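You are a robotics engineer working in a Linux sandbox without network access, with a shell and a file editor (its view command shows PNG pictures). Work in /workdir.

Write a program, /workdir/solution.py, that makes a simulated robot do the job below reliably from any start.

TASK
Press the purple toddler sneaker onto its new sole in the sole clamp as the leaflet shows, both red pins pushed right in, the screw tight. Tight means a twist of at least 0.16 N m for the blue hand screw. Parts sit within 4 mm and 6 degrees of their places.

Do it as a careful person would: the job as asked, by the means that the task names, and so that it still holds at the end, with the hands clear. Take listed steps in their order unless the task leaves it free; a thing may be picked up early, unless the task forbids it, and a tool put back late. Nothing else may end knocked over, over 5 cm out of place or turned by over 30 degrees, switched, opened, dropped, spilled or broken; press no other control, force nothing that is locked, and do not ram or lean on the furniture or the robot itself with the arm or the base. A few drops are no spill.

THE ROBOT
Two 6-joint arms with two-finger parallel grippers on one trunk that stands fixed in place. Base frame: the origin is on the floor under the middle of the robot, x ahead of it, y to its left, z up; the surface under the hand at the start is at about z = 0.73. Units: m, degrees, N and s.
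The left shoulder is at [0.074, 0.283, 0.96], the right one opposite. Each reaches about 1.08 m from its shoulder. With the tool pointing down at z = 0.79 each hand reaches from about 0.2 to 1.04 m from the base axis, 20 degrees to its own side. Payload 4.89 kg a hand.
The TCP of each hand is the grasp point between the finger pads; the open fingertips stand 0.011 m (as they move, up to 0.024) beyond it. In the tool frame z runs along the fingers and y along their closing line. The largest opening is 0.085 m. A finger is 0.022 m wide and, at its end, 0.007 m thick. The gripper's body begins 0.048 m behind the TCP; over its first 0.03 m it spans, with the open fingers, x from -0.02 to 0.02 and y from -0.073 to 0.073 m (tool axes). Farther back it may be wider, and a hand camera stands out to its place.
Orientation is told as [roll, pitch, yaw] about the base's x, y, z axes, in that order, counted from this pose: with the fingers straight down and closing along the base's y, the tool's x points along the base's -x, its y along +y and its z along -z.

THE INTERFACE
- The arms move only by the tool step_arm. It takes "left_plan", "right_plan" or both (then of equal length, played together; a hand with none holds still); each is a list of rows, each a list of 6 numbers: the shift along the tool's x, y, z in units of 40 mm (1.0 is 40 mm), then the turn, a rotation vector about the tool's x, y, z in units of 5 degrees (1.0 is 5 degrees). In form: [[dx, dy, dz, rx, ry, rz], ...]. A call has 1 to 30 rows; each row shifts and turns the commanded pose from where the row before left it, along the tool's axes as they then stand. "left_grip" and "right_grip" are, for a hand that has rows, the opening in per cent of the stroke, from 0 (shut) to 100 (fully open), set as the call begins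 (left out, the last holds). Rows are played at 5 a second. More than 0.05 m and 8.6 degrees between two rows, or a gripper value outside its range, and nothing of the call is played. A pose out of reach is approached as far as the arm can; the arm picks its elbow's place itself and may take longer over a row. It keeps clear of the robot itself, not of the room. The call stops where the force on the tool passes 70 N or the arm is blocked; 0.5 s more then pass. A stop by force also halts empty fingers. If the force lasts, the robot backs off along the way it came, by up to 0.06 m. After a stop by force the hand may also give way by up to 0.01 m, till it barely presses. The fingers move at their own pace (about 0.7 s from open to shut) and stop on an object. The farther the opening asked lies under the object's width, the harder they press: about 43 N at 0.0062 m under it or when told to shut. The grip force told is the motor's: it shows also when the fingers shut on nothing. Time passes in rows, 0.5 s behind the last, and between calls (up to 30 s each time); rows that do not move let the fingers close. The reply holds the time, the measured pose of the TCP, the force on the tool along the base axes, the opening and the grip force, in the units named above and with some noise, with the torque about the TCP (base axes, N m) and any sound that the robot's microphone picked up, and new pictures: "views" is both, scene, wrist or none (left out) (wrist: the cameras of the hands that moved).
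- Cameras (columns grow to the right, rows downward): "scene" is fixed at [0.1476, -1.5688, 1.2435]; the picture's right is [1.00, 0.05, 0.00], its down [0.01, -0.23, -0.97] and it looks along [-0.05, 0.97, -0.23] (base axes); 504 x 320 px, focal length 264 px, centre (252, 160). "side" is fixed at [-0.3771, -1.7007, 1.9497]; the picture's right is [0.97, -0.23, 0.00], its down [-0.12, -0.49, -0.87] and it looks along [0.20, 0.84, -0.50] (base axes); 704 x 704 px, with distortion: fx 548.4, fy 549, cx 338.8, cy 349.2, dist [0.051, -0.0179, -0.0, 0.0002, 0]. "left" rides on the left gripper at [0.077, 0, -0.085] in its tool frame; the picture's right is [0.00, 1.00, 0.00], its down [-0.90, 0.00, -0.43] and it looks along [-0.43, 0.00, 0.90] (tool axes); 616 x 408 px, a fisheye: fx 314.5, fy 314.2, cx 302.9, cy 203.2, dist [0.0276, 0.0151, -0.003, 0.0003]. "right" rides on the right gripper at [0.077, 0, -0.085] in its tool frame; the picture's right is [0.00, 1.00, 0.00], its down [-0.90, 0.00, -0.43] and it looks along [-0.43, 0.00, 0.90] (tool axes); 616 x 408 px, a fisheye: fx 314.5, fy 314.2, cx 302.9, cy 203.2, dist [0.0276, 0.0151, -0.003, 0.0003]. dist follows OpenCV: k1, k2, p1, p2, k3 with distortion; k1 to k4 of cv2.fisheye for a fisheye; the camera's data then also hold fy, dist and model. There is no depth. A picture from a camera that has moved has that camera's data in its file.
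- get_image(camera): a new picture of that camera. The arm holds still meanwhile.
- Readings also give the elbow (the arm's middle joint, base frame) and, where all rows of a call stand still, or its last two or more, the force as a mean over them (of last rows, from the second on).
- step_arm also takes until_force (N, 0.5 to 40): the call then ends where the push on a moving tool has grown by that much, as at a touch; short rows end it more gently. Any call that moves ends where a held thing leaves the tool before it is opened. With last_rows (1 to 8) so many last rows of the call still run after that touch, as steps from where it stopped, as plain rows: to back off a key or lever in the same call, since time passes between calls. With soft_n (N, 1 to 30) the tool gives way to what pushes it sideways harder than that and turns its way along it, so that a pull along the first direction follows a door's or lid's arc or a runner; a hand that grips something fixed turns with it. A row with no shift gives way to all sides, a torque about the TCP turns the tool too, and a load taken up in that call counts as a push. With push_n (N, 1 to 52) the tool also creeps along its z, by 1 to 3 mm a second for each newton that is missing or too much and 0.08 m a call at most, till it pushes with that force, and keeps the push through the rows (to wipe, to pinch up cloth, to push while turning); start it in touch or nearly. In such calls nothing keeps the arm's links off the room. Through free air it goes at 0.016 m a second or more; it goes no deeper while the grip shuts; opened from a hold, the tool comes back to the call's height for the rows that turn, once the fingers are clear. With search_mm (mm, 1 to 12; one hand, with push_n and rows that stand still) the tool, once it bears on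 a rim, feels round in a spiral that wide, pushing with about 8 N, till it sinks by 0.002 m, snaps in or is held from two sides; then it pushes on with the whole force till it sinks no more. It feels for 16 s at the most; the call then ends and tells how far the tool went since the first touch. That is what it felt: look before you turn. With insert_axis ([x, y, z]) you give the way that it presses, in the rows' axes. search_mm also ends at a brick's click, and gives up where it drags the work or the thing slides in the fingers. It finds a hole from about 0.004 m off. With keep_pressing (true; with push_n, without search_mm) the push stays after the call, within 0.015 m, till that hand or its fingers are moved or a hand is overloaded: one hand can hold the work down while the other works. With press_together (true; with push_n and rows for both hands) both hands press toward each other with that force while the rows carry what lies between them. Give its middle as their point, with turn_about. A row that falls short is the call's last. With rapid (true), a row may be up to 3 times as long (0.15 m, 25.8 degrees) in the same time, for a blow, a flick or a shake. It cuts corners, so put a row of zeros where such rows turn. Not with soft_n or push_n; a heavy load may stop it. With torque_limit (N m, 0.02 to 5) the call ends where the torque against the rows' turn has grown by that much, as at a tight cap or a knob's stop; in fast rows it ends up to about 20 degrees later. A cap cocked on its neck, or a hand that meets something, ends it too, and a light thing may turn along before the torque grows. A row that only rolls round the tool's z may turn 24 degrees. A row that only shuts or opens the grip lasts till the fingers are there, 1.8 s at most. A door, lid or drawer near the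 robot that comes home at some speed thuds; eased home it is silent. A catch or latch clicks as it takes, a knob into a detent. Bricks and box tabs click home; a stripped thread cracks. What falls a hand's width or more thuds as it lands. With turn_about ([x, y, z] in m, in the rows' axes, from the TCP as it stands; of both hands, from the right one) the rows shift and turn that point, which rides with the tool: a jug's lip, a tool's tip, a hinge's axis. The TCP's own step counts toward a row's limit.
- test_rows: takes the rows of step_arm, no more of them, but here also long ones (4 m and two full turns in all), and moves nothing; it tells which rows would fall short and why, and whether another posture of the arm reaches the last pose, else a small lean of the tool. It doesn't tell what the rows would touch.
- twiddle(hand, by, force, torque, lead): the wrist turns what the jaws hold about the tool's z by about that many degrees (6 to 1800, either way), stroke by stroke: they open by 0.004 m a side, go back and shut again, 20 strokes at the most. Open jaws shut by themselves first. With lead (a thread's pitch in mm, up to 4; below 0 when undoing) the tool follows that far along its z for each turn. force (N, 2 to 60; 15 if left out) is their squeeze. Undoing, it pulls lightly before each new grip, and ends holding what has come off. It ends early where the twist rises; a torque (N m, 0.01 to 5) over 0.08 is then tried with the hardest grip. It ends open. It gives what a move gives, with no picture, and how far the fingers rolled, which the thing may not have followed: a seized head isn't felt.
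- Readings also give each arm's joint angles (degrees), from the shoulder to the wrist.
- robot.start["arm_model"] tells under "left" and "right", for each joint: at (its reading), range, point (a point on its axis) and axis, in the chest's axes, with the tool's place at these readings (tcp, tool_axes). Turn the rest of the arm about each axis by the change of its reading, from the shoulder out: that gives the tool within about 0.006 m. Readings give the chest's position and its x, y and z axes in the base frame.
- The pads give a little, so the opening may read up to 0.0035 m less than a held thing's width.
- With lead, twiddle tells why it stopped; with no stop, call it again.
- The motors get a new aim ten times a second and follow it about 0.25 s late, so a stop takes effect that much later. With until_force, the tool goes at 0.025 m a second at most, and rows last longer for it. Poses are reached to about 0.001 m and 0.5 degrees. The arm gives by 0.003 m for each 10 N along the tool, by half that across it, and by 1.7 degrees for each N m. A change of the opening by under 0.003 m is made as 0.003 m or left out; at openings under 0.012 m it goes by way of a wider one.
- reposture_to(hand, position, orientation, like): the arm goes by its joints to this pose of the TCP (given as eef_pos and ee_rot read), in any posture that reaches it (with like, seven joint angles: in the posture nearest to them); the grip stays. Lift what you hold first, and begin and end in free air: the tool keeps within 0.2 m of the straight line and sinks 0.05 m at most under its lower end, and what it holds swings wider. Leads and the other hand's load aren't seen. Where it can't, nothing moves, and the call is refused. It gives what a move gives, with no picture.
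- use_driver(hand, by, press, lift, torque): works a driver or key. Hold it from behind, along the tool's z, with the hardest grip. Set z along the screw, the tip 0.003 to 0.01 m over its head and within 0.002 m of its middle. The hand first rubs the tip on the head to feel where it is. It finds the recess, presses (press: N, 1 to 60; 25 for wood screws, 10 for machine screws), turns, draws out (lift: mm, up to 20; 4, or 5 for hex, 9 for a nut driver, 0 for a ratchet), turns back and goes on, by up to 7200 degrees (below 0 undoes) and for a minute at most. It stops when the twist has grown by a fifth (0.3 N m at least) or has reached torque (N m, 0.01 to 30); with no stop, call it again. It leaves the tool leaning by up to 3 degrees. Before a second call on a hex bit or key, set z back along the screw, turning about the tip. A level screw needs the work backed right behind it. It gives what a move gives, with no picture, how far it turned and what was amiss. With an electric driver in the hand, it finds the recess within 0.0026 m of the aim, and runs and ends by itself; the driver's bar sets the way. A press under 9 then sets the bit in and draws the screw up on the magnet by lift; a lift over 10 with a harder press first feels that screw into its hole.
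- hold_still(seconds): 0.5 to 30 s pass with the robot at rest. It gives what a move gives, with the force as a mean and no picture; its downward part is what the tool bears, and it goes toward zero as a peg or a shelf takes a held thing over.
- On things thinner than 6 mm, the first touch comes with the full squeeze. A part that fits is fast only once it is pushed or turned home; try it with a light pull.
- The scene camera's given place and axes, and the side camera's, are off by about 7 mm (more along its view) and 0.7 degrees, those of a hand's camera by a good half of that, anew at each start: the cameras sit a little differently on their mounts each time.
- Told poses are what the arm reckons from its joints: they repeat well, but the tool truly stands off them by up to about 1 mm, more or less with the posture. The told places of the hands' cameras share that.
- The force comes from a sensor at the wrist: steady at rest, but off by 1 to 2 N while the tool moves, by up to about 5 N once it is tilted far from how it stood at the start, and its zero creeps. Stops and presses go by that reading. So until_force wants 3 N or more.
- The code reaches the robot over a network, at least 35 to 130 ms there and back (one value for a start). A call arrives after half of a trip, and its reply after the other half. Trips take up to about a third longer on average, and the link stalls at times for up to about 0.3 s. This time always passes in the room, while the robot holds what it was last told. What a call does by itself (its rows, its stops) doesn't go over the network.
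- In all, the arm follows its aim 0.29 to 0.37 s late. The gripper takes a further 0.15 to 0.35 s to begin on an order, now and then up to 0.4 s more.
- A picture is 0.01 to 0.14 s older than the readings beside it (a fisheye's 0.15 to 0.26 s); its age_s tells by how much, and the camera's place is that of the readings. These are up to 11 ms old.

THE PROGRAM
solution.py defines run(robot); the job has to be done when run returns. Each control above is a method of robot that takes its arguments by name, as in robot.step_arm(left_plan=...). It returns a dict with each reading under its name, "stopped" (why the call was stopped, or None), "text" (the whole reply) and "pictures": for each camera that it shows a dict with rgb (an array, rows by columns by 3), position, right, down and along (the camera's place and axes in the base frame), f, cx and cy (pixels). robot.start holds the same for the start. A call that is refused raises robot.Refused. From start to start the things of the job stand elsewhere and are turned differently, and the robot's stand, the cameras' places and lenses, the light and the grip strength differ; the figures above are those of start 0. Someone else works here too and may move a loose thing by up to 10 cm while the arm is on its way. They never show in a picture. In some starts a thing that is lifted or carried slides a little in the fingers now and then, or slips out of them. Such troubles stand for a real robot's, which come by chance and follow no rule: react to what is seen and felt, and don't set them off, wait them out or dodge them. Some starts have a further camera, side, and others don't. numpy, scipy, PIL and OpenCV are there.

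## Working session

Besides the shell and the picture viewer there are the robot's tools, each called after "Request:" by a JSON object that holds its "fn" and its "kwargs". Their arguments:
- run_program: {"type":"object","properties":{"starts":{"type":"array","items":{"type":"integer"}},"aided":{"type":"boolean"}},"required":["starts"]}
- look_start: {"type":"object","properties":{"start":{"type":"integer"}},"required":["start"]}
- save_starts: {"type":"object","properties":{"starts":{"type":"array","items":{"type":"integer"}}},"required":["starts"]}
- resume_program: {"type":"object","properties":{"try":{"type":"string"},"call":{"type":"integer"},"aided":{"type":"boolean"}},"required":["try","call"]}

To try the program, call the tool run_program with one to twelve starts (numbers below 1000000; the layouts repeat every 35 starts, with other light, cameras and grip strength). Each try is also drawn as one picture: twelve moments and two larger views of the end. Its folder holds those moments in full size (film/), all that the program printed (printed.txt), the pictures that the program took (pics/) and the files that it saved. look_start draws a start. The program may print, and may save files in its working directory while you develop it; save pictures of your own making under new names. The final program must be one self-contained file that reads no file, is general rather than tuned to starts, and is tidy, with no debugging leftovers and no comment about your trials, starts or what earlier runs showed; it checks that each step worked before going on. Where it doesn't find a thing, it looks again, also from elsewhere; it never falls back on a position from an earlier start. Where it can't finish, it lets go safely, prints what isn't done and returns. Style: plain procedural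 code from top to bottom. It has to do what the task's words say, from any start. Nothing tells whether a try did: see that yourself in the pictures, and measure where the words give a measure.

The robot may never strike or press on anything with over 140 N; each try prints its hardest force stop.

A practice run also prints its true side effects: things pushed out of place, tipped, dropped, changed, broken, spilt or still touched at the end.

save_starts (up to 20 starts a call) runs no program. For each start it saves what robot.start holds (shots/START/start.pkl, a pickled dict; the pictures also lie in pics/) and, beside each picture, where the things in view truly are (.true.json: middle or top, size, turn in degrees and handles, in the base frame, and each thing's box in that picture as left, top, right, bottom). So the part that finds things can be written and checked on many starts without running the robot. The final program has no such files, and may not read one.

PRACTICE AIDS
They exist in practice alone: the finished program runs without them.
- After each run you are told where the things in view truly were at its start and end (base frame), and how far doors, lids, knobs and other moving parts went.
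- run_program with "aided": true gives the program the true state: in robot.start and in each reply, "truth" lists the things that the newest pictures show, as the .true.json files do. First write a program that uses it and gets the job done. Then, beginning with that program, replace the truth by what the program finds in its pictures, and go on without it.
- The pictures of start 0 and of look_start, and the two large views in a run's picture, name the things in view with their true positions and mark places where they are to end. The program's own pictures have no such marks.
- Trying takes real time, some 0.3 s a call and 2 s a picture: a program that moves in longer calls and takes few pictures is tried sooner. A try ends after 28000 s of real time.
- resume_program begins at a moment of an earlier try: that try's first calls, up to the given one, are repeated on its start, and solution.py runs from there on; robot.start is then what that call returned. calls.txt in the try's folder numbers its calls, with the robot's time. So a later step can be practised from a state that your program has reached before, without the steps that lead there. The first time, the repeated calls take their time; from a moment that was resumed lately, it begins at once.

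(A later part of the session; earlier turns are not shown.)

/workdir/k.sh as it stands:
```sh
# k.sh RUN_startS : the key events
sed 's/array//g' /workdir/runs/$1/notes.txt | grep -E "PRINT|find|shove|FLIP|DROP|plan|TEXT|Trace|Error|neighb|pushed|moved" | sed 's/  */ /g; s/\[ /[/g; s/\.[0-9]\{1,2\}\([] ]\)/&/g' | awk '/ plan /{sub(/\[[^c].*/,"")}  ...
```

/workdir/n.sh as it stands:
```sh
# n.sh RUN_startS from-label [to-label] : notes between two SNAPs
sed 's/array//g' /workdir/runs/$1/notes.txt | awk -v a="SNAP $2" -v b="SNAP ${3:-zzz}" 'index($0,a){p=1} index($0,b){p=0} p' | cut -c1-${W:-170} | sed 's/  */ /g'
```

Request:
{"fn": "run_program", "kwargs": {"starts": [2,17,32,34,38,39,42,43,44,45,46,47], "aided": true}}

```text
start 2: the program ran to its end; ended at 1440 s after 416 calls; force stops 0; side effects: none; picture: runs/026_start2/film.png
truly, at the start (base frame, m): shaped foam pad middle [0.653, 0.272, 0.735], turned -88.0 degrees; small white sole middle [0.796, 0.223, 0.735], turned 3.0 degrees; purple toddler sneaker middle [0.764, -0.235, 0.758], turned 11.0 degrees; wooden pressing block middle [0.94, -0.138, 0.765], turned -61.0 degrees; cross beam middle [0.742, -0.037, 0.745], turned -83.0 degrees; red lock pin middle [0.647, 0.099, 0.739], turned -140.0 degrees; red lock pin middle [0.654, -0.098, 0.739], turned -145.0 degrees; blue hand screw middle [0.932, -0.311, 0.742], turned 178.0 degrees
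truly, at the end (base frame, m): shaped foam pad middle [0.86, -0.02, 0.751], turned -91.0 degrees; small white sole middle [0.86, -0.02, 0.761], turned -90.0 degrees; purple toddler sneaker middle [0.861, -0.02, 0.794], turned -91.0 degrees; wooden pressing block middle [1.03, -0.194, 0.755], turned -110.0 degrees; cross beam middle [0.742, -0.037, 0.745], turned -83.0 degrees; red lock pin middle [0.647, 0.099, 0.739], turned -140.0 degrees; red lock pin middle [0.654, -0.098, 0.739], turned -145.0 degrees; blue hand screw middle [0.932, -0.311, 0.742], turned 178.0 degrees; small polishing brush middle [0.74, 0.465, 0.741], turned 0.0 degrees; blue kit box right front ear middle [0.702, 0.581, 0.731], turned to -0.0 degrees (shut 90.0, open 0.0); blue kit box inner wall middle [0.653, 0.7, 0.731], turned to 0.0 degrees (shut 90.0, open 0.0); blue kit box wall top middle [0.678, 0.7, 0.731], turned to -0.0 degrees (shut 90.0, open 0.0); blue kit box front wall middle [0.704, 0.7, 0.731], turned to -0.0 degrees (shut 90.0, open 0.0); blue kit box right side middle [0.793, 0.581, 0.731], turned to 0.0 degrees (shut 90.0, open 0.0)
truly, parts that move: blue kit box right front ear turns from 90 (shut) to 0 (open) degrees: -0 at the start, -0 to -0 on the way, -0 at the end; blue kit box inner wall turns from 90 (shut) to 0 (open) degrees: 0 at the start, 0 to 0 on the way, 0 at the end; blue kit box wall top turns from 90 (shut) to 0 (open) degrees: -0 at the start, -0 to -0 on the way, -0 at the end; blue kit box front wall turns from 90 (shut) to 0 (open) degrees: -0 at the start, -0 to -0 on the way, -0 at the end; blue kit box right side turns from 90 (shut) to 0 (open) degrees: 0 at the start, 0 to 0 on the way, 0 at the end; blue kit box right back ear turns from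 90 (shut) to 0 (open) degrees: 0 at the start, 0 to 0 on the way, 0 at the end; blue kit box right lid wing turns from 90 (shut) to 0 (open) degrees: 0 at the start, 0 to 0 on the way, 0 at the end
Not done: the block could not be put in its place

start 17: the program ran to its end; ended at 1575 s after 500 calls; force stops 0; side effects: none; picture: runs/026_start17/film.png
truly, at the start (base frame, m): shaped foam pad middle [0.776, 0.35, 0.735], turned -150.0 degrees; small white sole middle [0.947, 0.215, 0.735], turned -5.0 degrees; purple toddler sneaker middle [0.805, -0.232, 0.758], turned 3.0 degrees; wooden pressing block middle [0.985, -0.11, 0.765], turned -128.0 degrees; cross beam middle [0.697, -0.034, 0.745], turned 68.0 degrees; red lock pin middle [0.734, 0.204, 0.739], turned -144.0 degrees; red lock pin middle [0.653, -0.21, 0.739], turned -70.0 degrees; blue hand screw middle [0.976, -0.26, 0.742], turned 85.0 degrees; small polishing brush middle [0.74, 0.465, 0.741], turned 0.0 degrees
truly, at the end (base frame, m): shaped foam pad middle [0.86, -0.02, 0.751], turned -91.0 degrees; small white sole middle [0.86, -0.02, 0.761], turned -90.0 degrees; purple toddler sneaker middle [0.862, -0.018, 0.794], turned -89.0 degrees; wooden pressing block middle [0.859, 0.02, 0.809], turned 90.0 degrees; cross beam middle [0.86, -0.02, 0.869], turned -90.0 degrees; red lock pin middle [0.856, 0.1, 0.865], turned -90.0 degrees; red lock pin middle [0.855, -0.14, 0.864], turned -90.0 degrees; blue hand screw middle [0.86, 0.021, 0.881], turned 71.0 degrees; small polishing brush middle [0.74, 0.465, 0.741], turned 0.0 degrees; blue kit box right front ear middle [0.702, 0.581, 0.731], turned to -0.0 degrees (shut 90.0, open 0.0); blue kit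 box inner wall middle [0.653, 0.7, 0.731], turned to 0.0 degrees (shut 90.0, open 0.0); blue kit box wall top middle [0.678, 0.7, 0.731], turned to -0.0 degrees (shut 90.0, open 0.0); blue kit box front wall middle [0.704, 0.7, 0.731], turned to -0.0 degrees (shut 90.0, open 0.0); blue kit box right side middle [0.793, 0.581, 0.731], turned to 0.0 degrees (shut 90.0, open 0.0)
truly, parts that move: blue kit box right front ear turns from 90 (shut) to 0 (open) degrees: -0 at the start, -0 to -0 on the way, -0 at the end; blue kit box inner wall turns from 90 (shut) to 0 (open) degrees: 0 at the start, 0 to 0 on the way, 0 at the end; blue kit box wall top turns from 90 (shut) to 0 (open) degrees: -0 at the start, -0 to -0 on the way, -0 at the end; blue kit box front wall turns from 90 (shut) to 0 (open) degrees: -0 at the start, -0 to -0 on the way, -0 at the end; blue kit box right side turns from 90 (shut) to 0 (open) degrees: 0 at the start, 0 to 0 on the way, 0 at the end; blue kit box right back ear turns from 90 (shut) to 0 (open) degrees: 0 at the start, 0 to 0 on the way, 0 at the end; blue kit box right lid wing turns from 90 (shut) to 0 (open) degrees: 0 at the start, 0 to 0 on the way, 0 at the end; blue kit box back wall turns from 90 (shut) to 0 (open) degrees: -0 at the start, -0 to -0 on the way, -0 at the end
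Done: the sneaker is pressed onto its sole, both pins are in and the screw is tight.

start 32: the program ran to its end; ended at 946 s after 330 calls; force stops 0; side effects: none; picture: runs/026_start32/film.png
truly, at the start (base frame, m): shaped foam pad middle [0.718, 0.367, 0.735], turned -177.0 degrees; small white sole middle [0.868, 0.181, 0.735], turned -7.0 degrees; purple toddler sneaker middle [0.8, -0.225, 0.758], turned 0.0 degrees; wooden pressing block middle [0.835, -0.305, 0.765], turned 131.0 degrees; cross beam middle [0.706, -0.051, 0.745], turned 56.0 degrees; red lock pin middle [0.71, 0.115, 0.739], turned -114.0 degrees; red lock pin middle [0.65, -0.321, 0.739], turned -131.0 degrees; blue hand screw middle [0.924, -0.374, 0.742], turned 88.0 degrees; small polishing brush middle [0.74, 0.465, 0.741], turned 0.0 degrees
truly, at the end (base frame, m): shaped foam pad middle [0.86, -0.019, 0.751], turned -91.0 degrees; small white sole middle [0.86, -0.02, 0.761], turned -91.0 degrees; purple toddler sneaker middle [0.861, -0.021, 0.794], turned -91.0 degrees; wooden pressing block middle [0.859, 0.019, 0.809], turned 90.0 degrees; cross beam middle [0.86, -0.021, 0.869], turned -90.0 degrees; red lock pin middle [0.855, 0.099, 0.865], turned -90.0 degrees; red lock pin middle [0.855, -0.141, 0.865], turned -90.0 degrees; blue hand screw middle [0.86, 0.02, 0.881], turned 96.0 degrees; small polishing brush middle [0.74, 0.465, 0.741], turned 0.0 degrees; blue kit box right front ear middle [0.702, 0.581, 0.731], turned to -0.0 degrees (shut 90.0, open 0.0); blue kit box inner wall middle [0.653, 0.7, 0.731], turned to 0.0 degrees (shut 90.0, open 0.0); blue kit box wall top middle [0.678, 0.7, 0.731], turned to -0.0 degrees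 (shut 90.0, open 0.0); blue kit box front wall middle [0.704, 0.7, 0.731], turned to -0.0 degrees (shut 90.0, open 0.0); blue kit box right side middle [0.793, 0.581, 0.731], turned to 0.0 degrees (shut 90.0, open 0.0)
truly, parts that move: blue kit box right front ear turns from 90 (shut) to 0 (open) degrees: -0 at the start, -0 to -0 on the way, -0 at the end; blue kit box inner wall turns from 90 (shut) to 0 (open) degrees: 0 at the start, 0 to 0 on the way, 0 at the end; blue kit box wall top turns from 90 (shut) to 0 (open) degrees: -0 at the start, -0 to -0 on the way, -0 at the end; blue kit box front wall turns from 90 (shut) to 0 (open) degrees: -0 at the start, -0 to -0 on the way, -0 at the end; blue kit box right side turns from 90 (shut) to 0 (open) degrees: 0 at the start, 0 to 0 on the way, 0 at the end; blue kit box right back ear turns from 90 (shut) to 0 (open) degrees: 0 at the start, 0 to 0 on the way, 0 at the end; blue kit box right lid wing turns from 90 (shut) to 0 (open) degrees: 0 at the start, 0 to 0 on the way, 0 at the end
Done: the sneaker is pressed onto its sole, both pins are in and the screw is tight.

start 34: the program ran to its end; ended at 1107 s after 367 calls; force stops 0; side effects: none; picture: runs/026_start34/film.png
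truly, at the start (base frame, m): shaped foam pad middle [0.757, 0.318, 0.735], turned 28.0 degrees; small white sole middle [0.737, 0.179, 0.735], turned 2.0 degrees; purple toddler sneaker middle [0.8, -0.225, 0.758], turned 0.0 degrees; wooden pressing block middle [0.721, -0.362, 0.765], turned 162.0 degrees; cross beam middle [0.764, -0.027, 0.745], turned -93.0 degrees; red lock pin middle [0.655, -0.07, 0.739], turned -82.0 degrees; red lock pin middle [0.662, -0.207, 0.739], turned 125.0 degrees; blue hand screw middle [0.85, -0.309, 0.742], turned 176.0 degrees
truly, at the end (base frame, m): shaped foam pad middle [0.861, -0.019, 0.751], turned -91.0 degrees; small white sole middle [0.861, -0.02, 0.761], turned -90.0 degrees; purple toddler sneaker middle [0.861, -0.02, 0.794], turned -91.0 degrees; wooden pressing block middle [0.86, 0.02, 0.809], turned 90.0 degrees; cross beam middle [0.86, -0.02, 0.869], turned -90.0 degrees; red lock pin middle [0.855, -0.14, 0.865], turned -90.0 degrees; red lock pin middle [0.856, 0.1, 0.865], turned -90.0 degrees; blue hand screw middle [0.86, 0.021, 0.881], turned 97.0 degrees; small polishing brush middle [0.74, 0.465, 0.741], turned 0.0 degrees; blue kit box right front ear middle [0.702, 0.581, 0.731], turned to -0.0 degrees (shut 90.0, open 0.0); blue kit box inner wall middle [0.653, 0.7, 0.731], turned to 0.0 degrees (shut 90.0, open 0.0); blue kit box wall top middle [0.678, 0.7, 0.731], turned to -0.0 degrees (shut 90.0, open 0.0); blue kit box front wall middle [0.704, 0.7, 0.731], turned to -0.0 degrees (shut 90.0, open 0.0); blue kit box right side middle [0.793, 0.581, 0.731], turned to 0.0 degrees (shut 90.0, open 0.0)
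truly, parts that move: blue kit box right front ear turns from 90 (shut) to 0 (open) degrees: -0 at the start, -0 to -0 on the way, -0 at the end; blue kit box inner wall turns from 90 (shut) to 0 (open) degrees: 0 at the start, 0 to 0 on the way, 0 at the end; blue kit box wall top turns from 90 (shut) to 0 (open) degrees: -0 at the start, -0 to -0 on the way, -0 at the end; blue kit box front wall turns from 90 (shut) to 0 (open) degrees: -0 at the start, -0 to -0 on the way, -0 at the end; blue kit box right side turns from 90 (shut) to 0 (open) degrees: 0 at the start, 0 to 0 on the way, 0 at the end; blue kit box right back ear turns from 90 (shut) to 0 (open) degrees: 0 at the start, 0 to 0 on the way, 0 at the end; blue kit box right lid wing turns from 90 (shut) to 0 (open) degrees: 0 at the start, 0 to 0 on the way, 0 at the end
Done: the sneaker is pressed onto its sole, both pins are in and the screw is tight.

start 38: the program ran to its end; ended at 909 s after 320 calls; force stops 0; side effects: none; picture: runs/026_start38/film.png
truly, at the start (base frame, m): shaped foam pad middle [0.744, 0.345, 0.735], turned -176.0 degrees; small white sole middle [0.885, 0.213, 0.735], turned 170.0 degrees; purple toddler sneaker middle [0.767, -0.262, 0.758], turned 86.0 degrees; wooden pressing block middle [0.656, -0.277, 0.765], turned -164.0 degrees; cross beam middle [0.701, -0.034, 0.745], turned -137.0 degrees; red lock pin middle [0.662, 0.188, 0.739], turned -140.0 degrees; red lock pin middle [0.662, -0.205, 0.739], turned 45.0 degrees; blue hand screw middle [0.854, -0.412, 0.742], turned -169.0 degrees
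truly, at the end (base frame, m): shaped foam pad middle [0.86, -0.02, 0.751], turned -91.0 degrees; small white sole middle [0.86, -0.02, 0.761], turned -90.0 degrees; purple toddler sneaker middle [0.86, -0.019, 0.794], turned -92.0 degrees; wooden pressing block middle [0.861, 0.02, 0.809], turned 90.0 degrees; cross beam middle [0.86, -0.021, 0.869], turned -90.0 degrees; red lock pin middle [0.856, 0.1, 0.865], turned -90.0 degrees; red lock pin middle [0.855, -0.14, 0.865], turned -90.0 degrees; blue hand screw middle [0.86, 0.02, 0.881], turned 99.0 degrees; small polishing brush middle [0.74, 0.465, 0.741], turned 0.0 degrees; blue kit box right front ear middle [0.702, 0.581, 0.731], turned to -0.0 degrees (shut 90.0, open 0.0); blue kit box inner wall middle [0.653, 0.7, 0.731], turned to 0.0 degrees (shut 90.0, open 0.0); blue kit box front wall middle [0.704, 0.7, 0.731], turned to -0.0 degrees (shut 90.0, open 0.0); blue kit box right side middle [0.793, 0.581, 0.731], turned to 0.0 degrees (shut 90.0, open 0.0)
truly, parts that move: blue kit box right front ear turns from 90 (shut) to 0 (open) degrees: -0 at the start, -0 to -0 on the way, -0 at the end; blue kit box inner wall turns from 90 (shut) to 0 (open) degrees: 0 at the start, 0 to 0 on the way, 0 at the end; blue kit box wall top turns from 90 (shut) to 0 (open) degrees: -0 at the start, -0 to -0 on the way, -0 at the end; blue kit box front wall turns from 90 (shut) to 0 (open) degrees: -0 at the start, -0 to -0 on the way, -0 at the end; blue kit box right side turns from 90 (shut) to 0 (open) degrees: 0 at the start, 0 to 0 on the way, 0 at the end; blue kit box right back ear turns from 90 (shut) to 0 (open) degrees: 0 at the start, 0 to 0 on the way, 0 at the end; blue kit box right lid wing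 turns from 90 (shut) to 0 (open) degrees: 0 at the start, 0 to 0 on the way, 0 at the end; blue kit box back wall turns from 90 (shut) to 0 (open) degrees: -0 at the start, -0 to -0 on the way, -0 at the end
Done: the sneaker is pressed onto its sole, both pins are in and the screw is tight.

start 39: the program ran to its end; ended at 897 s after 321 calls; force stops 0; side effects: none; picture: runs/026_start39/film.png
truly, at the start (base frame, m): shaped foam pad middle [0.86, 0.323, 0.735], turned 27.0 degrees; small white sole middle [0.838, 0.182, 0.735], turned 13.0 degrees; purple toddler sneaker middle [0.826, -0.303, 0.758], turned -85.0 degrees; wooden pressing block middle [0.767, -0.147, 0.765], turned 128.0 degrees; cross beam middle [0.682, -0.021, 0.745], turned 78.0 degrees; red lock pin middle [0.669, 0.186, 0.739], turned -53.0 degrees; red lock pin middle [0.702, -0.274, 0.739], turned -78.0 degrees; blue hand screw middle [0.956, -0.336, 0.742], turned 116.0 degrees; small polishing brush middle [0.74, 0.465, 0.741], turned 0.0 degrees
truly, at the end (base frame, m): shaped foam pad middle [0.861, -0.019, 0.751], turned -90.0 degrees; small white sole middle [0.86, -0.019, 0.761], turned -89.0 degrees; purple toddler sneaker middle [0.861, -0.019, 0.794], turned -91.0 degrees; wooden pressing block middle [0.859, 0.021, 0.809], turned -89.0 degrees; cross beam middle [0.86, -0.02, 0.869], turned -90.0 degrees; red lock pin middle [0.856, 0.1, 0.865], turned -90.0 degrees; red lock pin middle [0.855, -0.14, 0.865], turned -90.0 degrees; blue hand screw middle [0.86, 0.021, 0.881], turned 85.0 degrees; small polishing brush middle [0.74, 0.465, 0.741], turned 0.0 degrees; blue kit box right front ear middle [0.702, 0.581, 0.731], turned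 to -0.0 degrees (shut 90.0, open 0.0); blue kit box inner wall middle [0.653, 0.7, 0.731], turned to 0.0 degrees (shut 90.0, open 0.0); blue kit box wall top middle [0.678, 0.7, 0.731], turned to -0.0 degrees (shut 90.0, open 0.0); blue kit box front wall middle [0.704, 0.7, 0.731], turned to -0.0 degrees (shut 90.0, open 0.0); blue kit box right side middle [0.793, 0.581, 0.731], turned to 0.0 degrees (shut 90.0, open 0.0)
truly, parts that move: blue kit box right front ear turns from 90 (shut) to 0 (open) degrees: -0 at the start, -0 to -0 on the way, -0 at the end; blue kit box inner wall turns from 90 (shut) to 0 (open) degrees: 0 at the start, 0 to 0 on the way, 0 at the end; blue kit box wall top turns from 90 (shut) to 0 (open) degrees: -0 at the start, -0 to -0 on the way, -0 at the end; blue kit box front wall turns from 90 (shut) to 0 (open) degrees: -0 at the start, -0 to -0 on the way, -0 at the end; blue kit box right side turns from 90 (shut) to 0 (open) degrees: 0 at the start, 0 to 0 on the way, 0 at the end; blue kit box right back ear turns from 90 (shut) to 0 (open) degrees: 0 at the start, 0 to 0 on the way, 0 at the end; blue kit box right lid wing turns from 90 (shut) to 0 (open) degrees: 0 at the start, 0 to 0 on the way, 0 at the end; blue kit box back wall turns from 90 (shut) to 0 (open) degrees: -0 at the start, -0 to -0 on the way, -0 at the end
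Done: the sneaker is pressed onto its sole, both pins are in and the screw is tight.

start 42: the program ran to its end; ended at 1023 s after 349 calls; force stops 0; side effects: none; picture: runs/026_start42/film.png
truly, at the start (base frame, m): shaped foam pad middle [0.848, 0.365, 0.735], turned 17.0 degrees; small white sole middle [0.783, 0.191, 0.735], turned 8.0 degrees; purple toddler sneaker middle [0.722, -0.163, 0.758], turned 85.0 degrees; wooden pressing block middle [0.716, -0.299, 0.765], turned 14.0 degrees; cross beam middle [0.96, 0.12, 0.745], turned -99.0 degrees; red lock pin middle [0.736, 0.007, 0.739], turned -113.0 degrees; red lock pin middle [0.632, -0.196, 0.739], turned -151.0 degrees; blue hand screw middle [0.979, -0.31, 0.742], turned -109.0 degrees
truly, at the end (base frame, m): shaped foam pad middle [0.86, -0.02, 0.751], turned -91.0 degrees; small white sole middle [0.861, -0.02, 0.761], turned -90.0 degrees; purple toddler sneaker middle [0.86, -0.02, 0.794], turned -92.0 degrees; wooden pressing block middle [0.861, 0.021, 0.809], turned -90.0 degrees; cross beam middle [0.86, -0.02, 0.869], turned -90.0 degrees; red lock pin middle [0.856, 0.1, 0.865], turned -90.0 degrees; red lock pin middle [0.855, -0.14, 0.865], turned -90.0 degrees; blue hand screw middle [0.86, 0.021, 0.881], turned 99.0 degrees; small polishing brush middle [0.74, 0.465, 0.741], turned 0.0 degrees; blue kit box right front ear middle [0.702, 0.581, 0.731], turned to -0.0 degrees (shut 90.0, open 0.0); blue kit box inner wall middle [0.653, 0.7, 0.731], turned to 0.0 degrees (shut 90.0, open 0.0); blue kit box wall top middle [0.678, 0.7, 0.731], turned to -0.0 degrees (shut 90.0, open 0.0); blue kit box front wall middle [0.704, 0.7, 0.731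], turned to -0.0 degrees (shut 90.0, open 0.0); blue kit box right side middle [0.793, 0.581, 0.731], turned to 0.0 degrees (shut 90.0, open 0.0)
truly, parts that move: blue kit box right front ear turns from 90 (shut) to 0 (open) degrees: -0 at the start, -0 to -0 on the way, -0 at the end; blue kit box inner wall turns from 90 (shut) to 0 (open) degrees: 0 at the start, 0 to 0 on the way, 0 at the end; blue kit box wall top turns from 90 (shut) to 0 (open) degrees: -0 at the start, -0 to -0 on the way, -0 at the end; blue kit box front wall turns from 90 (shut) to 0 (open) degrees: -0 at the start, -0 to -0 on the way, -0 at the end; blue kit box right side turns from 90 (shut) to 0 (open) degrees: 0 at the start, 0 to 0 on the way, 0 at the end; blue kit box right back ear turns from 90 (shut) to 0 (open) degrees: 0 at the start, 0 to 0 on the way, 0 at the end; blue kit box right lid wing turns from 90 (shut) to 0 (open) degrees: 0 at the start, 0 to 0 on the way, 0 at the end; blue kit box back wall turns from 90 (shut) to 0 (open) degrees: -0 at the start, -0 to -0 on the way, -0 at the end
Done: the sneaker is pressed onto its sole, both pins are in and the screw is tight.

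start 43: the program ran to its end; ended at 919 s after 323 calls; force stops 0; side effects: none; picture: runs/026_start43/film.png
truly, at the start (base frame, m): shaped foam pad middle [0.762, 0.351, 0.735], turned -159.0 degrees; small white sole middle [0.744, 0.175, 0.735], turned 15.0 degrees; purple toddler sneaker middle [0.754, -0.235, 0.758], turned -6.0 degrees; wooden pressing block middle [0.895, -0.219, 0.765], turned 161.0 degrees; cross beam middle [0.726, -0.03, 0.745], turned 71.0 degrees; red lock pin middle [0.602, 0.114, 0.739], turned 23.0 degrees; red lock pin middle [0.634, -0.068, 0.739], turned -5.0 degrees; blue hand screw middle [0.962, -0.328, 0.742], turned 121.0 degrees; small polishing brush middle [0.74, 0.465, 0.741], turned 0.0 degrees; blue kit box right front ear middle [0.702, 0.581, 0.731], turned to -0.0 degrees (shut 90.0, open 0.0); blue kit box right side middle [0.793, 0.581, 0.731], turned to 0.0 degrees (shut 90.0, open 0.0)
truly, at the end (base frame, m): shaped foam pad middle [0.86, -0.019, 0.751], turned -91.0 degrees; small white sole middle [0.861, -0.02, 0.761], turned -90.0 degrees; purple toddler sneaker middle [0.861, -0.02, 0.794], turned -91.0 degrees; wooden pressing block middle [0.861, 0.02, 0.809], turned 90.0 degrees; cross beam middle [0.86, -0.021, 0.869], turned -90.0 degrees; red lock pin middle [0.855, 0.099, 0.865], turned -90.0 degrees; red lock pin middle [0.855, -0.141, 0.865], turned -90.0 degrees; blue hand screw middle [0.86, 0.02, 0.881], turned -172.0 degrees; small polishing brush middle [0.74, 0.465, 0.741], turned 0.0 degrees; blue kit box right front ear middle [0.702, 0.581, 0.731], turned to -0.0 degrees (shut 90.0, open 0.0); blue kit box inner wall middle [0.653, 0.7, 0.731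], turned to 0.0 degrees (shut 90.0, open 0.0); blue kit box wall top middle [0.678, 0.7, 0.731], turned to -0.0 degrees (shut 90.0, open 0.0); blue kit box front wall middle [0.704, 0.7, 0.731], turned to -0.0 degrees (shut 90.0, open 0.0); blue kit box right side middle [0.793, 0.581, 0.731], turned to 0.0 degrees (shut 90.0, open 0.0)
truly, parts that move: blue kit box right front ear turns from 90 (shut) to 0 (open) degrees: -0 at the start, -0 to -0 on the way, -0 at the end; blue kit box right side turns from 90 (shut) to 0 (open) degrees: 0 at the start, 0 to 0 on the way, 0 at the end; blue kit box inner wall turns from 90 (shut) to 0 (open) degrees: 0 at the start, 0 to 0 on the way, 0 at the end; blue kit box wall top turns from 90 (shut) to 0 (open) degrees: -0 at the start, -0 to -0 on the way, -0 at the end; blue kit box front wall turns from 90 (shut) to 0 (open) degrees: -0 at the start, -0 to -0 on the way, -0 at the end; blue kit box right back ear turns from 90 (shut) to 0 (open) degrees: 0 at the start, 0 to 0 on the way, 0 at the end; blue kit box right lid wing turns from 90 (shut) to 0 (open) degrees: 0 at the start, 0 to 0 on the way, 0 at the end; blue kit box back wall turns from 90 (shut) to 0 (open) degrees: -0 at the start, -0 to -0 on the way, -0 at the end
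Done: the sneaker is pressed onto its sole, both pins are in and the screw is tight.

start 44: the program ran to its end; ended at 883 s after 325 calls; force stops 0; side effects: none; picture: runs/026_start44/film.png
truly, at the start (base frame, m): shaped foam pad middle [0.76, 0.336, 0.735], turned 14.0 degrees; small white sole middle [0.791, 0.193, 0.735], turned -1.0 degrees; purple toddler sneaker middle [0.699, -0.256, 0.758], turned -140.0 degrees; wooden pressing block middle [0.885, -0.215, 0.765], turned 111.0 degrees; cross beam middle [0.712, 0.01, 0.745], turned -92.0 degrees; red lock pin middle [0.644, 0.079, 0.739], turned -115.0 degrees; red lock pin middle [0.645, -0.087, 0.739], turned -41.0 degrees; blue hand screw middle [0.831, -0.398, 0.742], turned -177.0 degrees; small polishing brush middle [0.74, 0.465, 0.741], turned 0.0 degrees
truly, at the end (base frame, m): shaped foam pad middle [0.861, -0.02, 0.751], turned -91.0 degrees; small white sole middle [0.862, -0.021, 0.761], turned -90.0 degrees; purple toddler sneaker middle [0.861, -0.02, 0.794], turned -91.0 degrees; wooden pressing block middle [0.86, 0.019, 0.809], turned 91.0 degrees; cross beam middle [0.86, -0.02, 0.869], turned -90.0 degrees; red lock pin middle [0.856, 0.1, 0.865], turned -90.0 degrees; red lock pin middle [0.855, -0.14, 0.865], turned -90.0 degrees; blue hand screw middle [0.86, 0.021, 0.881], turned 94.0 degrees; small polishing brush middle [0.74, 0.465, 0.741], turned 0.0 degrees; blue kit box right front ear middle [0.702, 0.581, 0.731], turned to -0.0 degrees (shut 90.0, open 0.0); blue kit box inner wall middle [0.653, 0.7, 0.731], turned to 0.0 degrees (shut 90.0, open 0.0); blue kit box wall top middle [0.678, 0.7, 0.731], turned to -0.0 degrees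 (shut 90.0, open 0.0); blue kit box front wall middle [0.704, 0.7, 0.731], turned to -0.0 degrees (shut 90.0, open 0.0); blue kit box right side middle [0.793, 0.581, 0.731], turned to 0.0 degrees (shut 90.0, open 0.0)
truly, parts that move: blue kit box right front ear turns from 90 (shut) to 0 (open) degrees: -0 at the start, -0 to -0 on the way, -0 at the end; blue kit box inner wall turns from 90 (shut) to 0 (open) degrees: 0 at the start, 0 to 0 on the way, 0 at the end; blue kit box wall top turns from 90 (shut) to 0 (open) degrees: -0 at the start, -0 to -0 on the way, -0 at the end; blue kit box front wall turns from 90 (shut) to 0 (open) degrees: -0 at the start, -0 to -0 on the way, -0 at the end; blue kit box right side turns from 90 (shut) to 0 (open) degrees: 0 at the start, 0 to 0 on the way, 0 at the end; blue kit box right back ear turns from 90 (shut) to 0 (open) degrees: 0 at the start, 0 to 0 on the way, 0 at the end; blue kit box right lid wing turns from 90 (shut) to 0 (open) degrees: 0 at the start, 0 to 0 on the way, 0 at the end
Done: the sneaker is pressed onto its sole, both pins are in and the screw is tight.

start 45: the program ran to its end; ended at 961 s after 334 calls; force stops 0; side effects: none; picture: runs/026_start45/film.png
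truly, at the start (base frame, m): shaped foam pad middle [0.746, 0.384, 0.735], turned -179.0 degrees; small white sole middle [0.825, 0.232, 0.735], turned 22.0 degrees; purple toddler sneaker middle [0.795, -0.219, 0.758], turned 0.0 degrees; wooden pressing block middle [0.636, -0.279, 0.765], turned -68.0 degrees; cross beam middle [0.77, -0.029, 0.745], turned -94.0 degrees; red lock pin middle [0.653, 0.159, 0.739], turned -122.0 degrees; red lock pin middle [0.653, -0.106, 0.739], turned -14.0 degrees; blue hand screw middle [0.808, -0.382, 0.742], turned 117.0 degrees
truly, at the end (base frame, m): shaped foam pad middle [0.86, -0.02, 0.751], turned -91.0 degrees; small white sole middle [0.86, -0.02, 0.761], turned -90.0 degrees; purple toddler sneaker middle [0.86, -0.02, 0.794], turned -91.0 degrees; wooden pressing block middle [0.859, 0.02, 0.809], turned -88.0 degrees; cross beam middle [0.86, -0.02, 0.869], turned -90.0 degrees; red lock pin middle [0.855, 0.1, 0.865], turned -90.0 degrees; red lock pin middle [0.855, -0.14, 0.865], turned -90.0 degrees; blue hand screw middle [0.86, 0.021, 0.881], turned 68.0 degrees; small polishing brush middle [0.74, 0.465, 0.741], turned 0.0 degrees; blue kit box right front ear middle [0.702, 0.581, 0.731], turned to -0.0 degrees (shut 90.0, open 0.0); blue kit box inner wall middle [0.653, 0.7, 0.731], turned to 0.0 degrees (shut 90.0, open 0.0); blue kit box front wall middle [0.704, 0.7, 0.731], turned to -0.0 degrees (shut 90.0, open 0.0); blue kit box right side middle [0.793, 0.581, 0.731], turned to 0.0 degrees (shut 90.0, open 0.0)
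truly, parts that move: blue kit box right front ear turns from 90 (shut) to 0 (open) degrees: -0 at the start, -0 to -0 on the way, -0 at the end; blue kit box inner wall turns from 90 (shut) to 0 (open) degrees: 0 at the start, 0 to 0 on the way, 0 at the end; blue kit box wall top turns from 90 (shut) to 0 (open) degrees: -0 at the start, -0 to -0 on the way, -0 at the end; blue kit box front wall turns from 90 (shut) to 0 (open) degrees: -0 at the start, -0 to -0 on the way, -0 at the end; blue kit box right side turns from 90 (shut) to 0 (open) degrees: 0 at the start, 0 to 0 on the way, 0 at the end; blue kit box right back ear turns from 90 (shut) to 0 (open) degrees: 0 at the start, 0 to 0 on the way, 0 at the end; blue kit box right lid wing turns from 90 (shut) to 0 (open) degrees: 0 at the start, 0 to 0 on the way, 0 at the end; blue kit box back wall turns from 90 (shut) to 0 (open) degrees: -0 at the start, -0 to -0 on the way, -0 at the end
Done: the sneaker is pressed onto its sole, both pins are in and the screw is tight.

start 46: the program ran to its end; ended at 913 s after 323 calls; force stops 0; side effects: none; picture: runs/026_start46/film.png
truly, at the start (base frame, m): shaped foam pad middle [0.778, 0.342, 0.735], turned -27.0 degrees; small white sole middle [0.8, 0.185, 0.735], turned 0.0 degrees; purple toddler sneaker middle [0.766, -0.251, 0.758], turned 20.0 degrees; wooden pressing block middle [0.972, -0.239, 0.765], turned 68.0 degrees; cross beam middle [0.747, -0.022, 0.745], turned -89.0 degrees; red lock pin middle [0.662, 0.033, 0.739], turned 82.0 degrees; red lock pin middle [0.662, -0.037, 0.739], turned 74.0 degrees; blue hand screw middle [1.069, -0.29, 0.742], turned -6.0 degrees
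truly, at the end (base frame, m): shaped foam pad middle [0.86, -0.019, 0.751], turned -90.0 degrees; small white sole middle [0.86, -0.02, 0.761], turned -90.0 degrees; purple toddler sneaker middle [0.861, -0.02, 0.794], turned -91.0 degrees; wooden pressing block middle [0.86, 0.02, 0.809], turned 90.0 degrees; cross beam middle [0.86, -0.02, 0.869], turned -90.0 degrees; red lock pin middle [0.856, 0.1, 0.865], turned -90.0 degrees; red lock pin middle [0.855, -0.14, 0.865], turned -90.0 degrees; blue hand screw middle [0.86, 0.021, 0.881], turned 68.0 degrees; small polishing brush middle [0.74, 0.465, 0.741], turned 0.0 degrees; blue kit box right front ear middle [0.702, 0.581, 0.731], turned to -0.0 degrees (shut 90.0, open 0.0); blue kit box inner wall middle [0.653, 0.7, 0.731], turned to 0.0 degrees (shut 90.0, open 0.0); blue kit box wall top middle [0.678, 0.7, 0.731], turned to -0.0 degrees (shut 90.0, open 0.0); blue kit box front wall middle [0.704, 0.7, 0.731], turned to -0.0 degrees (shut 90.0, open 0.0); blue kit box right side middle [0.793, 0.581, 0.731], turned to 0.0 degrees (shut 90.0, open 0.0)
truly, parts that move: blue kit box right front ear turns from 90 (shut) to 0 (open) degrees: -0 at the start, -0 to -0 on the way, -0 at the end; blue kit box inner wall turns from 90 (shut) to 0 (open) degrees: 0 at the start, 0 to 0 on the way, 0 at the end; blue kit box wall top turns from 90 (shut) to 0 (open) degrees: -0 at the start, -0 to -0 on the way, -0 at the end; blue kit box front wall turns from 90 (shut) to 0 (open) degrees: -0 at the start, -0 to -0 on the way, -0 at the end; blue kit box right side turns from 90 (shut) to 0 (open) degrees: 0 at the start, 0 to 0 on the way, 0 at the end; blue kit box right back ear turns from 90 (shut)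 to 0 (open) degrees: 0 at the start, 0 to 0 on the way, 0 at the end; blue kit box right lid wing turns from 90 (shut) to 0 (open) degrees: 0 at the start, 0 to 0 on the way, 0 at the end
Done: the sneaker is pressed onto its sole, both pins are in and the screw is tight.

start 47: the program ran to its end; ended at 879 s after 323 calls; force stops 0; side effects: none; picture: runs/026_start47/film.png
truly, at the start (base frame, m): shaped foam pad middle [0.786, 0.343, 0.735], turned -165.0 degrees; small white sole middle [0.884, 0.203, 0.735], turned -159.0 degrees; purple toddler sneaker middle [0.83, -0.221, 0.758], turned 4.0 degrees; wooden pressing block middle [0.684, -0.33, 0.765], turned -78.0 degrees; cross beam middle [0.682, -0.031, 0.745], turned -84.0 degrees; red lock pin middle [0.662, 0.151, 0.739], turned 71.0 degrees; red lock pin middle [0.652, -0.218, 0.739], turned -178.0 degrees; blue hand screw middle [0.997, -0.311, 0.742], turned -121.0 degrees; small polishing brush middle [0.74, 0.465, 0.741], turned 0.0 degrees
truly, at the end (base frame, m): shaped foam pad middle [0.86, -0.019, 0.751], turned -91.0 degrees; small white sole middle [0.86, -0.02, 0.761], turned -91.0 degrees; purple toddler sneaker middle [0.86, -0.02, 0.794], turned -91.0 degrees; wooden pressing block middle [0.859, 0.019, 0.809], turned -89.0 degrees; cross beam middle [0.86, -0.02, 0.869], turned -90.0 degrees; red lock pin middle [0.855, 0.1, 0.865], turned -90.0 degrees; red lock pin middle [0.855, -0.14, 0.865], turned -90.0 degrees; blue hand screw middle [0.86, 0.021, 0.881], turned 97.0 degrees; small polishing brush middle [0.74, 0.465, 0.741], turned 0.0 degrees; blue kit box right front ear middle [0.702, 0.581, 0.731], turned to -0.0 degrees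 (shut 90.0, open 0.0); blue kit box inner wall middle [0.653, 0.7, 0.731], turned to 0.0 degrees (shut 90.0, open 0.0); blue kit box wall top middle [0.678, 0.7, 0.731], turned to -0.0 degrees (shut 90.0, open 0.0); blue kit box front wall middle [0.704, 0.7, 0.731], turned to -0.0 degrees (shut 90.0, open 0.0); blue kit box right side middle [0.793, 0.581, 0.731], turned to 0.0 degrees (shut 90.0, open 0.0)
truly, parts that move: blue kit box right front ear turns from 90 (shut) to 0 (open) degrees: -0 at the start, -0 to -0 on the way, -0 at the end; blue kit box inner wall turns from 90 (shut) to 0 (open) degrees: 0 at the start, 0 to 0 on the way, 0 at the end; blue kit box wall top turns from 90 (shut) to 0 (open) degrees: -0 at the start, -0 to -0 on the way, -0 at the end; blue kit box front wall turns from 90 (shut) to 0 (open) degrees: -0 at the start, -0 to -0 on the way, -0 at the end; blue kit box right side turns from 90 (shut) to 0 (open) degrees: 0 at the start, 0 to 0 on the way, 0 at the end; blue kit box right back ear turns from 90 (shut) to 0 (open) degrees: 0 at the start, 0 to 0 on the way, 0 at the end; blue kit box right lid wing turns from 90 (shut) to 0 (open) degrees: 0 at the start, 0 to 0 on the way, 0 at the end; blue kit box back wall turns from 90 (shut) to 0 (open) degrees: -0 at the start, -0 to -0 on the way, -0 at the end
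Done: the sneaker is pressed onto its sole, both pins are in and the screw is tight.
```

```bash
cd /workdir && for s in 2 17 34 42 45; do echo == $s; W=150 sh k.sh 026_start$s | grep -v "plan.*True False" ; done
```

```text
== 2
[c124 v49] TEXT heard: thud
[c124 v49] !: stopped in row 10 right hand: the held thing left the tool
[c134 v52] find block 0.43 [[1030, -194, 755.], -110.0, 90]
[c134 v52] !: neither hand can get at the block wall 785 cpu 125
[c140 v55] find block 0.41 [[1030, -194, 755.], -110.0, 90]
[c140 v55] shove block right [805.03 -21.76 783.92] [-40.38 150.68 0. ]
[c146 v55] shoved False [-40.63 149.76 0.68] [0.4 0.3 0.4]
[c186 v72] find block 0.25 [[1030, -194, 755.], -110.0, 90]
[c189 v73] !: the block is no longer where it was wall 1039 cpu 197
[c226 v90] find block 0.24 [[1030, -194, 755.], -110.0, 90]
[c230 v91] !: the block is no longer where it was wall 1184 cpu 247
[c237 v94] find block 0.27 [[1030, -194, 755.], -110.0, 90]
[c237 v94] !: neither hand can get at the block wall 1237 cpu 288
[c273 v111] find block 0.23 [[1030, -194, 755.], -110.0, 90]
[c273 v111] plan block False False 9.19 12.00 
[c277 v112] !: the block is no longer where it was wall 1384 cpu 343
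[c284 v115] find block 0.35 [[1030, -194, 755.], -110.0, 90]
[c284 v115] !: neither hand can get at the block wall 1437 cpu 384
[c320 v132] find block 0.25 [[1030, -194, 755.], -110.0, 90]
[c324 v133] !: the block is no longer where it was wall 1578 cpu 433
[c362 v150] find block 0.23 [[1030, -194, 755.], -110.0, 90]
[c366 v151] !: the block is no longer where it was wall 1714 cpu 480
[c404 v168] find block 0.23 [[1030, -194, 755.], -110.0, 90]
[c408 v169] !: the block is no longer where it was wall 1850 cpu 529
[c415 v172] find block 0.28 [[1030, -194, 755.], -110.0, 90]
[c415 v172] !: neither hand can get at the block wall 1906 cpu 570
[c415 v172] PRINT Not done: the block could not be put in its place wall 1906 cpu 570
== 17
[c98 v40] !: the sneaker cannot be made out in the fingers wall 647 cpu 79
[c113 v43] find sneaker 0.47 [[721, 112, 770.], 46.0, 34]
[c113 v43] shove sneaker left [826.2 147.92 758.51] [-59.89 -16.05 0. ]
[c118 v43] shoved False [-59.7 -16.52 -0.71] [1.5 -0.5 -1.3]
[c128 v46] find sneaker 0.51 [[702, 103, 758.], 50.0, 0]
[c139 v49] !: stopped in row 17 left hand: the held thing left the tool
[c149 v52] find sneaker 0.47 [[712, 85, 777.], 139.0, 13]
[c189 v66] !: stopped in row 2 right hand: the held thing left the tool
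[c199 v69] find block 0.47 [[960, -65, 743.], -146.0, 90]
[c199 v69] shove block right [937.87 -11.16 776.14] [9.32 -34.77 0. ]
[c203 v69] shoved False [10.53 -35.14 0.36] [-0.1 -0.7 1.7]
[c212 v72] find block 0.47 [[967, -89, 743.], -149.0, 90]
[c212 v72] shove block right [969.35 -153.56 758.64] [0. 46. 0.]
[c216 v72] shoved False [-0.35 45.86 -0.44] [-0.2 -2.2 0.1]
[c226 v75] find block 0.48 [[963, -59, 743.], -158.0, 90]
[c226 v75] shove block right [959.97 -113.4 776.14] [9.32 34.77 0. ]
[c231 v75] shoved False [10.43 34.3 1.26] [-1.4 -4. 3.5]
[c240 v78] find block 0.46 [[970, -33, 743.], -158.0, 90]
[c240 v78] shove block right [961.68 -99.2 758.42] [0. 46. 0.]
[c245 v78] shoved False [0.42 45.7 0.38] [-0.9 -1.4 0.4]
[c254 v81] find block 0.48 [[974, -2, 743.], -166.0, 90]
[c254 v81] plan block False False 7.45 12.00 
[c278 v87] find block 0.47 [[754, -70, 765.], 90.0, 0]
[c498 v148] PRINT Done: the sneaker is pressed onto its sole, both pins are in and the screw is tight. wall 2030 cpu 319
== 34
[c89 v36] !: the sneaker is no longer where it was wall 596 cpu 73
[c96 v39] find sneaker 0.44 [[854, -202, 758.], 0.0, 0]
[c114 v46] !: the sneaker has shifted too far in the fingers wall 754 cpu 109
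[c132 v49] find sneaker 0.53 [[689, 78, 758.], 90.0, 0]
[c364 v117] PRINT Done: the sneaker is pressed onto its sole, both pins are in and the screw is tight. wall 1574 cpu 176
== 42
[c65 v26] !: the fingers did not get round the sole wall 492 cpu 63
[c72 v29] find sole 0.57 [[810, 265, 735.], 3.0, 0]
[c160 v63] !: the beam is no longer where it was wall 815 cpu 99
[c167 v66] find beam 0.55 [[960, 120, 745.], -99.0, 0]
[c346 v112] PRINT Done: the sneaker is pressed onto its sole, both pins are in and the screw is tight. wall 1415 cpu 149
== 45
[c330 v107] PRINT Done: the sneaker is pressed onto its sole, both pins are in and the screw is tight. wall 1370 cpu 114
```

```bash
cd /workdir && sh n.sh 026_start2 block | head -50; cat dev/see.py dev/pics.py dev/zoom.py
```

```text
[c112 v46] SNAP block wall 645 cpu 77
[c112 v46] plan block True False 4.59 12.00 [-0.05 0.36 -0.93] [ 0. 0.34 -0.94]
[c117 v47] pick block right 0.48 [-0.42 0.48 0. 0. 0. -0.64] 0.48 [(([ 940., -138., 765.]), -61.0, 0)]
[c120 v48] between 0.36 None [-0.27 -0.83 0.9 ]
[c121 v48] shut 27 26.90 40.30 [-0.3 -0.79 1.2 ]
[c122 v49] load 0.25 1.00 [-0.81 0.52 -0.03 0.16 -0.19 -0.52] 26.90
[c124 v49] TEXT heard: thud
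[c124 v49] PRINT Setback: stopped in row 10 (right hand): the held thing left the tool; the commanded pose is now the measured one wall 738 cpu 107
[c134 v52] find block 0.43 [1007.02 -124.63 724.67 38.36 34.94 84.6 ] [(([1030., -194., 755.]), -110.0, 90)]
[c134 v52] PRINT Setback: neither hand can get at the block wall 785 cpu 125
[c140 v55] find block 0.41 [814.85 22.39 751.43 53.82 56.5 70.47] [(([1030., -194., 755.]), -110.0, 90)]
[c140 v55] shove block right [805.03 -21.76 783.92] [-40.38 150.68 0. ]
[c146 v55] shoved False [-40.63 149.76 0.68] [0.4 0.3 0.4]
[c186 v72] find block 0.25 [ 847.52 23.66 841.27 -123.6 128.79 2.8 ] [(([1030., -194., 755.]), -110.0, 90)]
[c186 v72] plan block True False 0.13 12.00 [-0.01 -0.13 -0.99] [-0. -0.17 -0.98]
[c189 v73] pick block left 0.13 [ 4.85 -4.34 -0.22 0.16 -0.02 4.02] 0.21 [(([1030., -194., 755.]), -110.0, 90)]
[c189 v73] PRINT Setback: the block is no longer where it was wall 1039 cpu 197
[c226 v90] find block 0.24 [849.23 32.47 767.86 4.2 5.55 -90.56] [(([1030., -194., 755.]), -110.0, 90)]
[c226 v90] plan block True False 0.77 12.00 [-0.02 -0.24 -0.97] [-0. -0.34 -0.94]
[c230 v91] pick block left 0.20 [ 4.69 3.36 0.56 -0.51 -0.07 4.68] 0.24 [(([1030., -194., 755.]), -110.0, 90)]
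[c230 v91] PRINT Setback: the block is no longer where it was wall 1184 cpu 247
[c237 v94] find block 0.27 [849.22 -65.97 727.07 -27.03 15.63 11.33] [(([1030., -194., 755.]), -110.0, 90)]
[c237 v94] PRINT Setback: neither hand can get at the block wall 1237 cpu 288
[c273 v111] find block 0.23 [873.96 33.65 797.24 40.19 -16.57 -84.14] [(([1030., -194., 755.]), -110.0, 90)]
[c273 v111] plan block False False 9.19 12.00 [ 0.12 0.11 -0.99] [-0.35 -0.35 -0.87]
[c277 v112] pick block left 0.08 [ 1.38 -4.75 4.05 0.89 -2.25 -2.94] 0.31 [(([1030., -194., 755.]), -110.0, 90)]
[c277 v112] PRINT Setback: the block is no longer where it was wall 1384 cpu 343
[c284 v115] find block 0.35 [834.48 7.14 757.96 54.69 52.47 78.76] [(([1030., -194., 755.]), -110.0, 90)]
[c284 v115] PRINT Setback: neither hand can get at the block wall 1437 cpu 384
[c320 v132] find block 0.25 [ 847.75 23.34 840.29 -124.07 126.95 3.68] [(([1030., -194., 755.]), -110.0, 90)]
[c320 v132] plan block True False 0.50 12.00 [ 0.01 0.4 -0.92] [ 0. 0.34 -0.94]
[c324 v133] pick block right 0.16 [-4.02 -4.92 0.24 0.09 0. 1.48] 0.22 [(([1030., -194., 755.]), -110.0, 90)]
[c324 v133] PRINT Setback: the block is no longer where it was wall 1578 cpu 433
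[c362 v150] find block 0.23 [846.57 23.66 771.45 -0.87 0.13 -94.17] [(([1030., -194., 755.]), -110.0, 90)]
[c362 v150] plan block True False 0.45 12.00 [ 0.01 0.33 -0.94] [ 0. 0.34 -0.94]
[c366 v151] pick block right 0.13 [ 4.33 5.25 0.02 -0.03 0.04 -3.67] 0.14 [(([1030., -194., 755.]), -110.0, 90)]
[c366 v151] PRINT Setback: the block is no longer where it was wall 1714 cpu 480
[c404 v168] find block 0.23 [848.64 28.4 768.5 12.39 13.31 -86.59] [(([1030., -194., 755.]), -110.0, 90)]
[c404 v168] plan block True False 4.13 12.00 [-0.1 0.72 -0.69] [ 0. 0.5 -0.87]
[c408 v169] pick block right 0.14 [ 1.95 4.98 0.59 -1.29 -0.01 4.35] 0.23 [(([1030., -194., 755.]), -110.0, 90)]
[c408 v169] PRINT Setback: the block is no longer where it was wall 1850 cpu 529
[c415 v172] find block 0.28 [853.56 -74.57 754.69 -70.06 3.15 -2.9 ] [(([1030., -194., 755.]), -110.0, 90)]
[c415 v172] PRINT Setback: neither hand can get at the block wall 1906 cpu 570
[c415 v172] PRINT Not done: the block could not be put in its place wall 1906 cpu 570
# see.py run names idx...
exec(open('/workdir/dev/env.py').read())
V=load_run(sys.argv[1]); names=[n for n in sys.argv[2].split(',') if n]; ims=[]
for i in map(int,sys.argv[3:]):
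    j=i+1
    if j<len(V)-1 and V[i]['hand']=='left' and V[j]['hand']=='right' and np.allclose(V[i]['tools']['right'][0],V[j]['tools']['right'][0],atol=1): j+=1
    n=V[min(j,len(V)-1)]; W=dict(n['world']); L=n['held']
    if V[i]['held']:
        L=L or V[i]['held']; T=V[i]['tools'][L['hand']][0]; W[L['name']]=squashed(T,L['share'])@T@L['pose']
    ims.append(overlay(V[i],W,names,label=str(i)))
sheet(ims,'/workdir/v/a.png')
# pics.py run name idx...
exec(open('/workdir/dev/env.py').read())
V=load_run(sys.argv[1]); sheet([overlay(V[int(i)],names=sys.argv[2].split(','),label=i) for i in sys.argv[3:]],'/workdir/v/a.png')
exec(open('/workdir/dev/env.py').read())
V=load_run(sys.argv[1]); name=sys.argv[2]; ims=[]
for i in map(int,sys.argv[3:]):
    v=V[i]; W=V[min(i+2,len(V)-1)]['world'] if 0 else v['world']; world.clear(); world.update(W)
    P=apply(W[name],shape_of(name)['cloud'])
    dots=[(visible_edges(v,n,W[n],1500)[0],(0,255,0) if n==name else (255,255,0)) for n in (name,'clamp')]
    im=crop(v,P,500,dots=dots,pad=35)
    if im is not None: cv2.putText(im,str(i),(3,14),0,0.5,(0,0,255)); ims.append(im)
sheet(ims,'/workdir/v/a.png',1520)
```

```bash
cd /workdir && python dev/pics.py 026_start2 leaflet,clamp 49 50 51 52 53 54
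```

```text
(no output)
```

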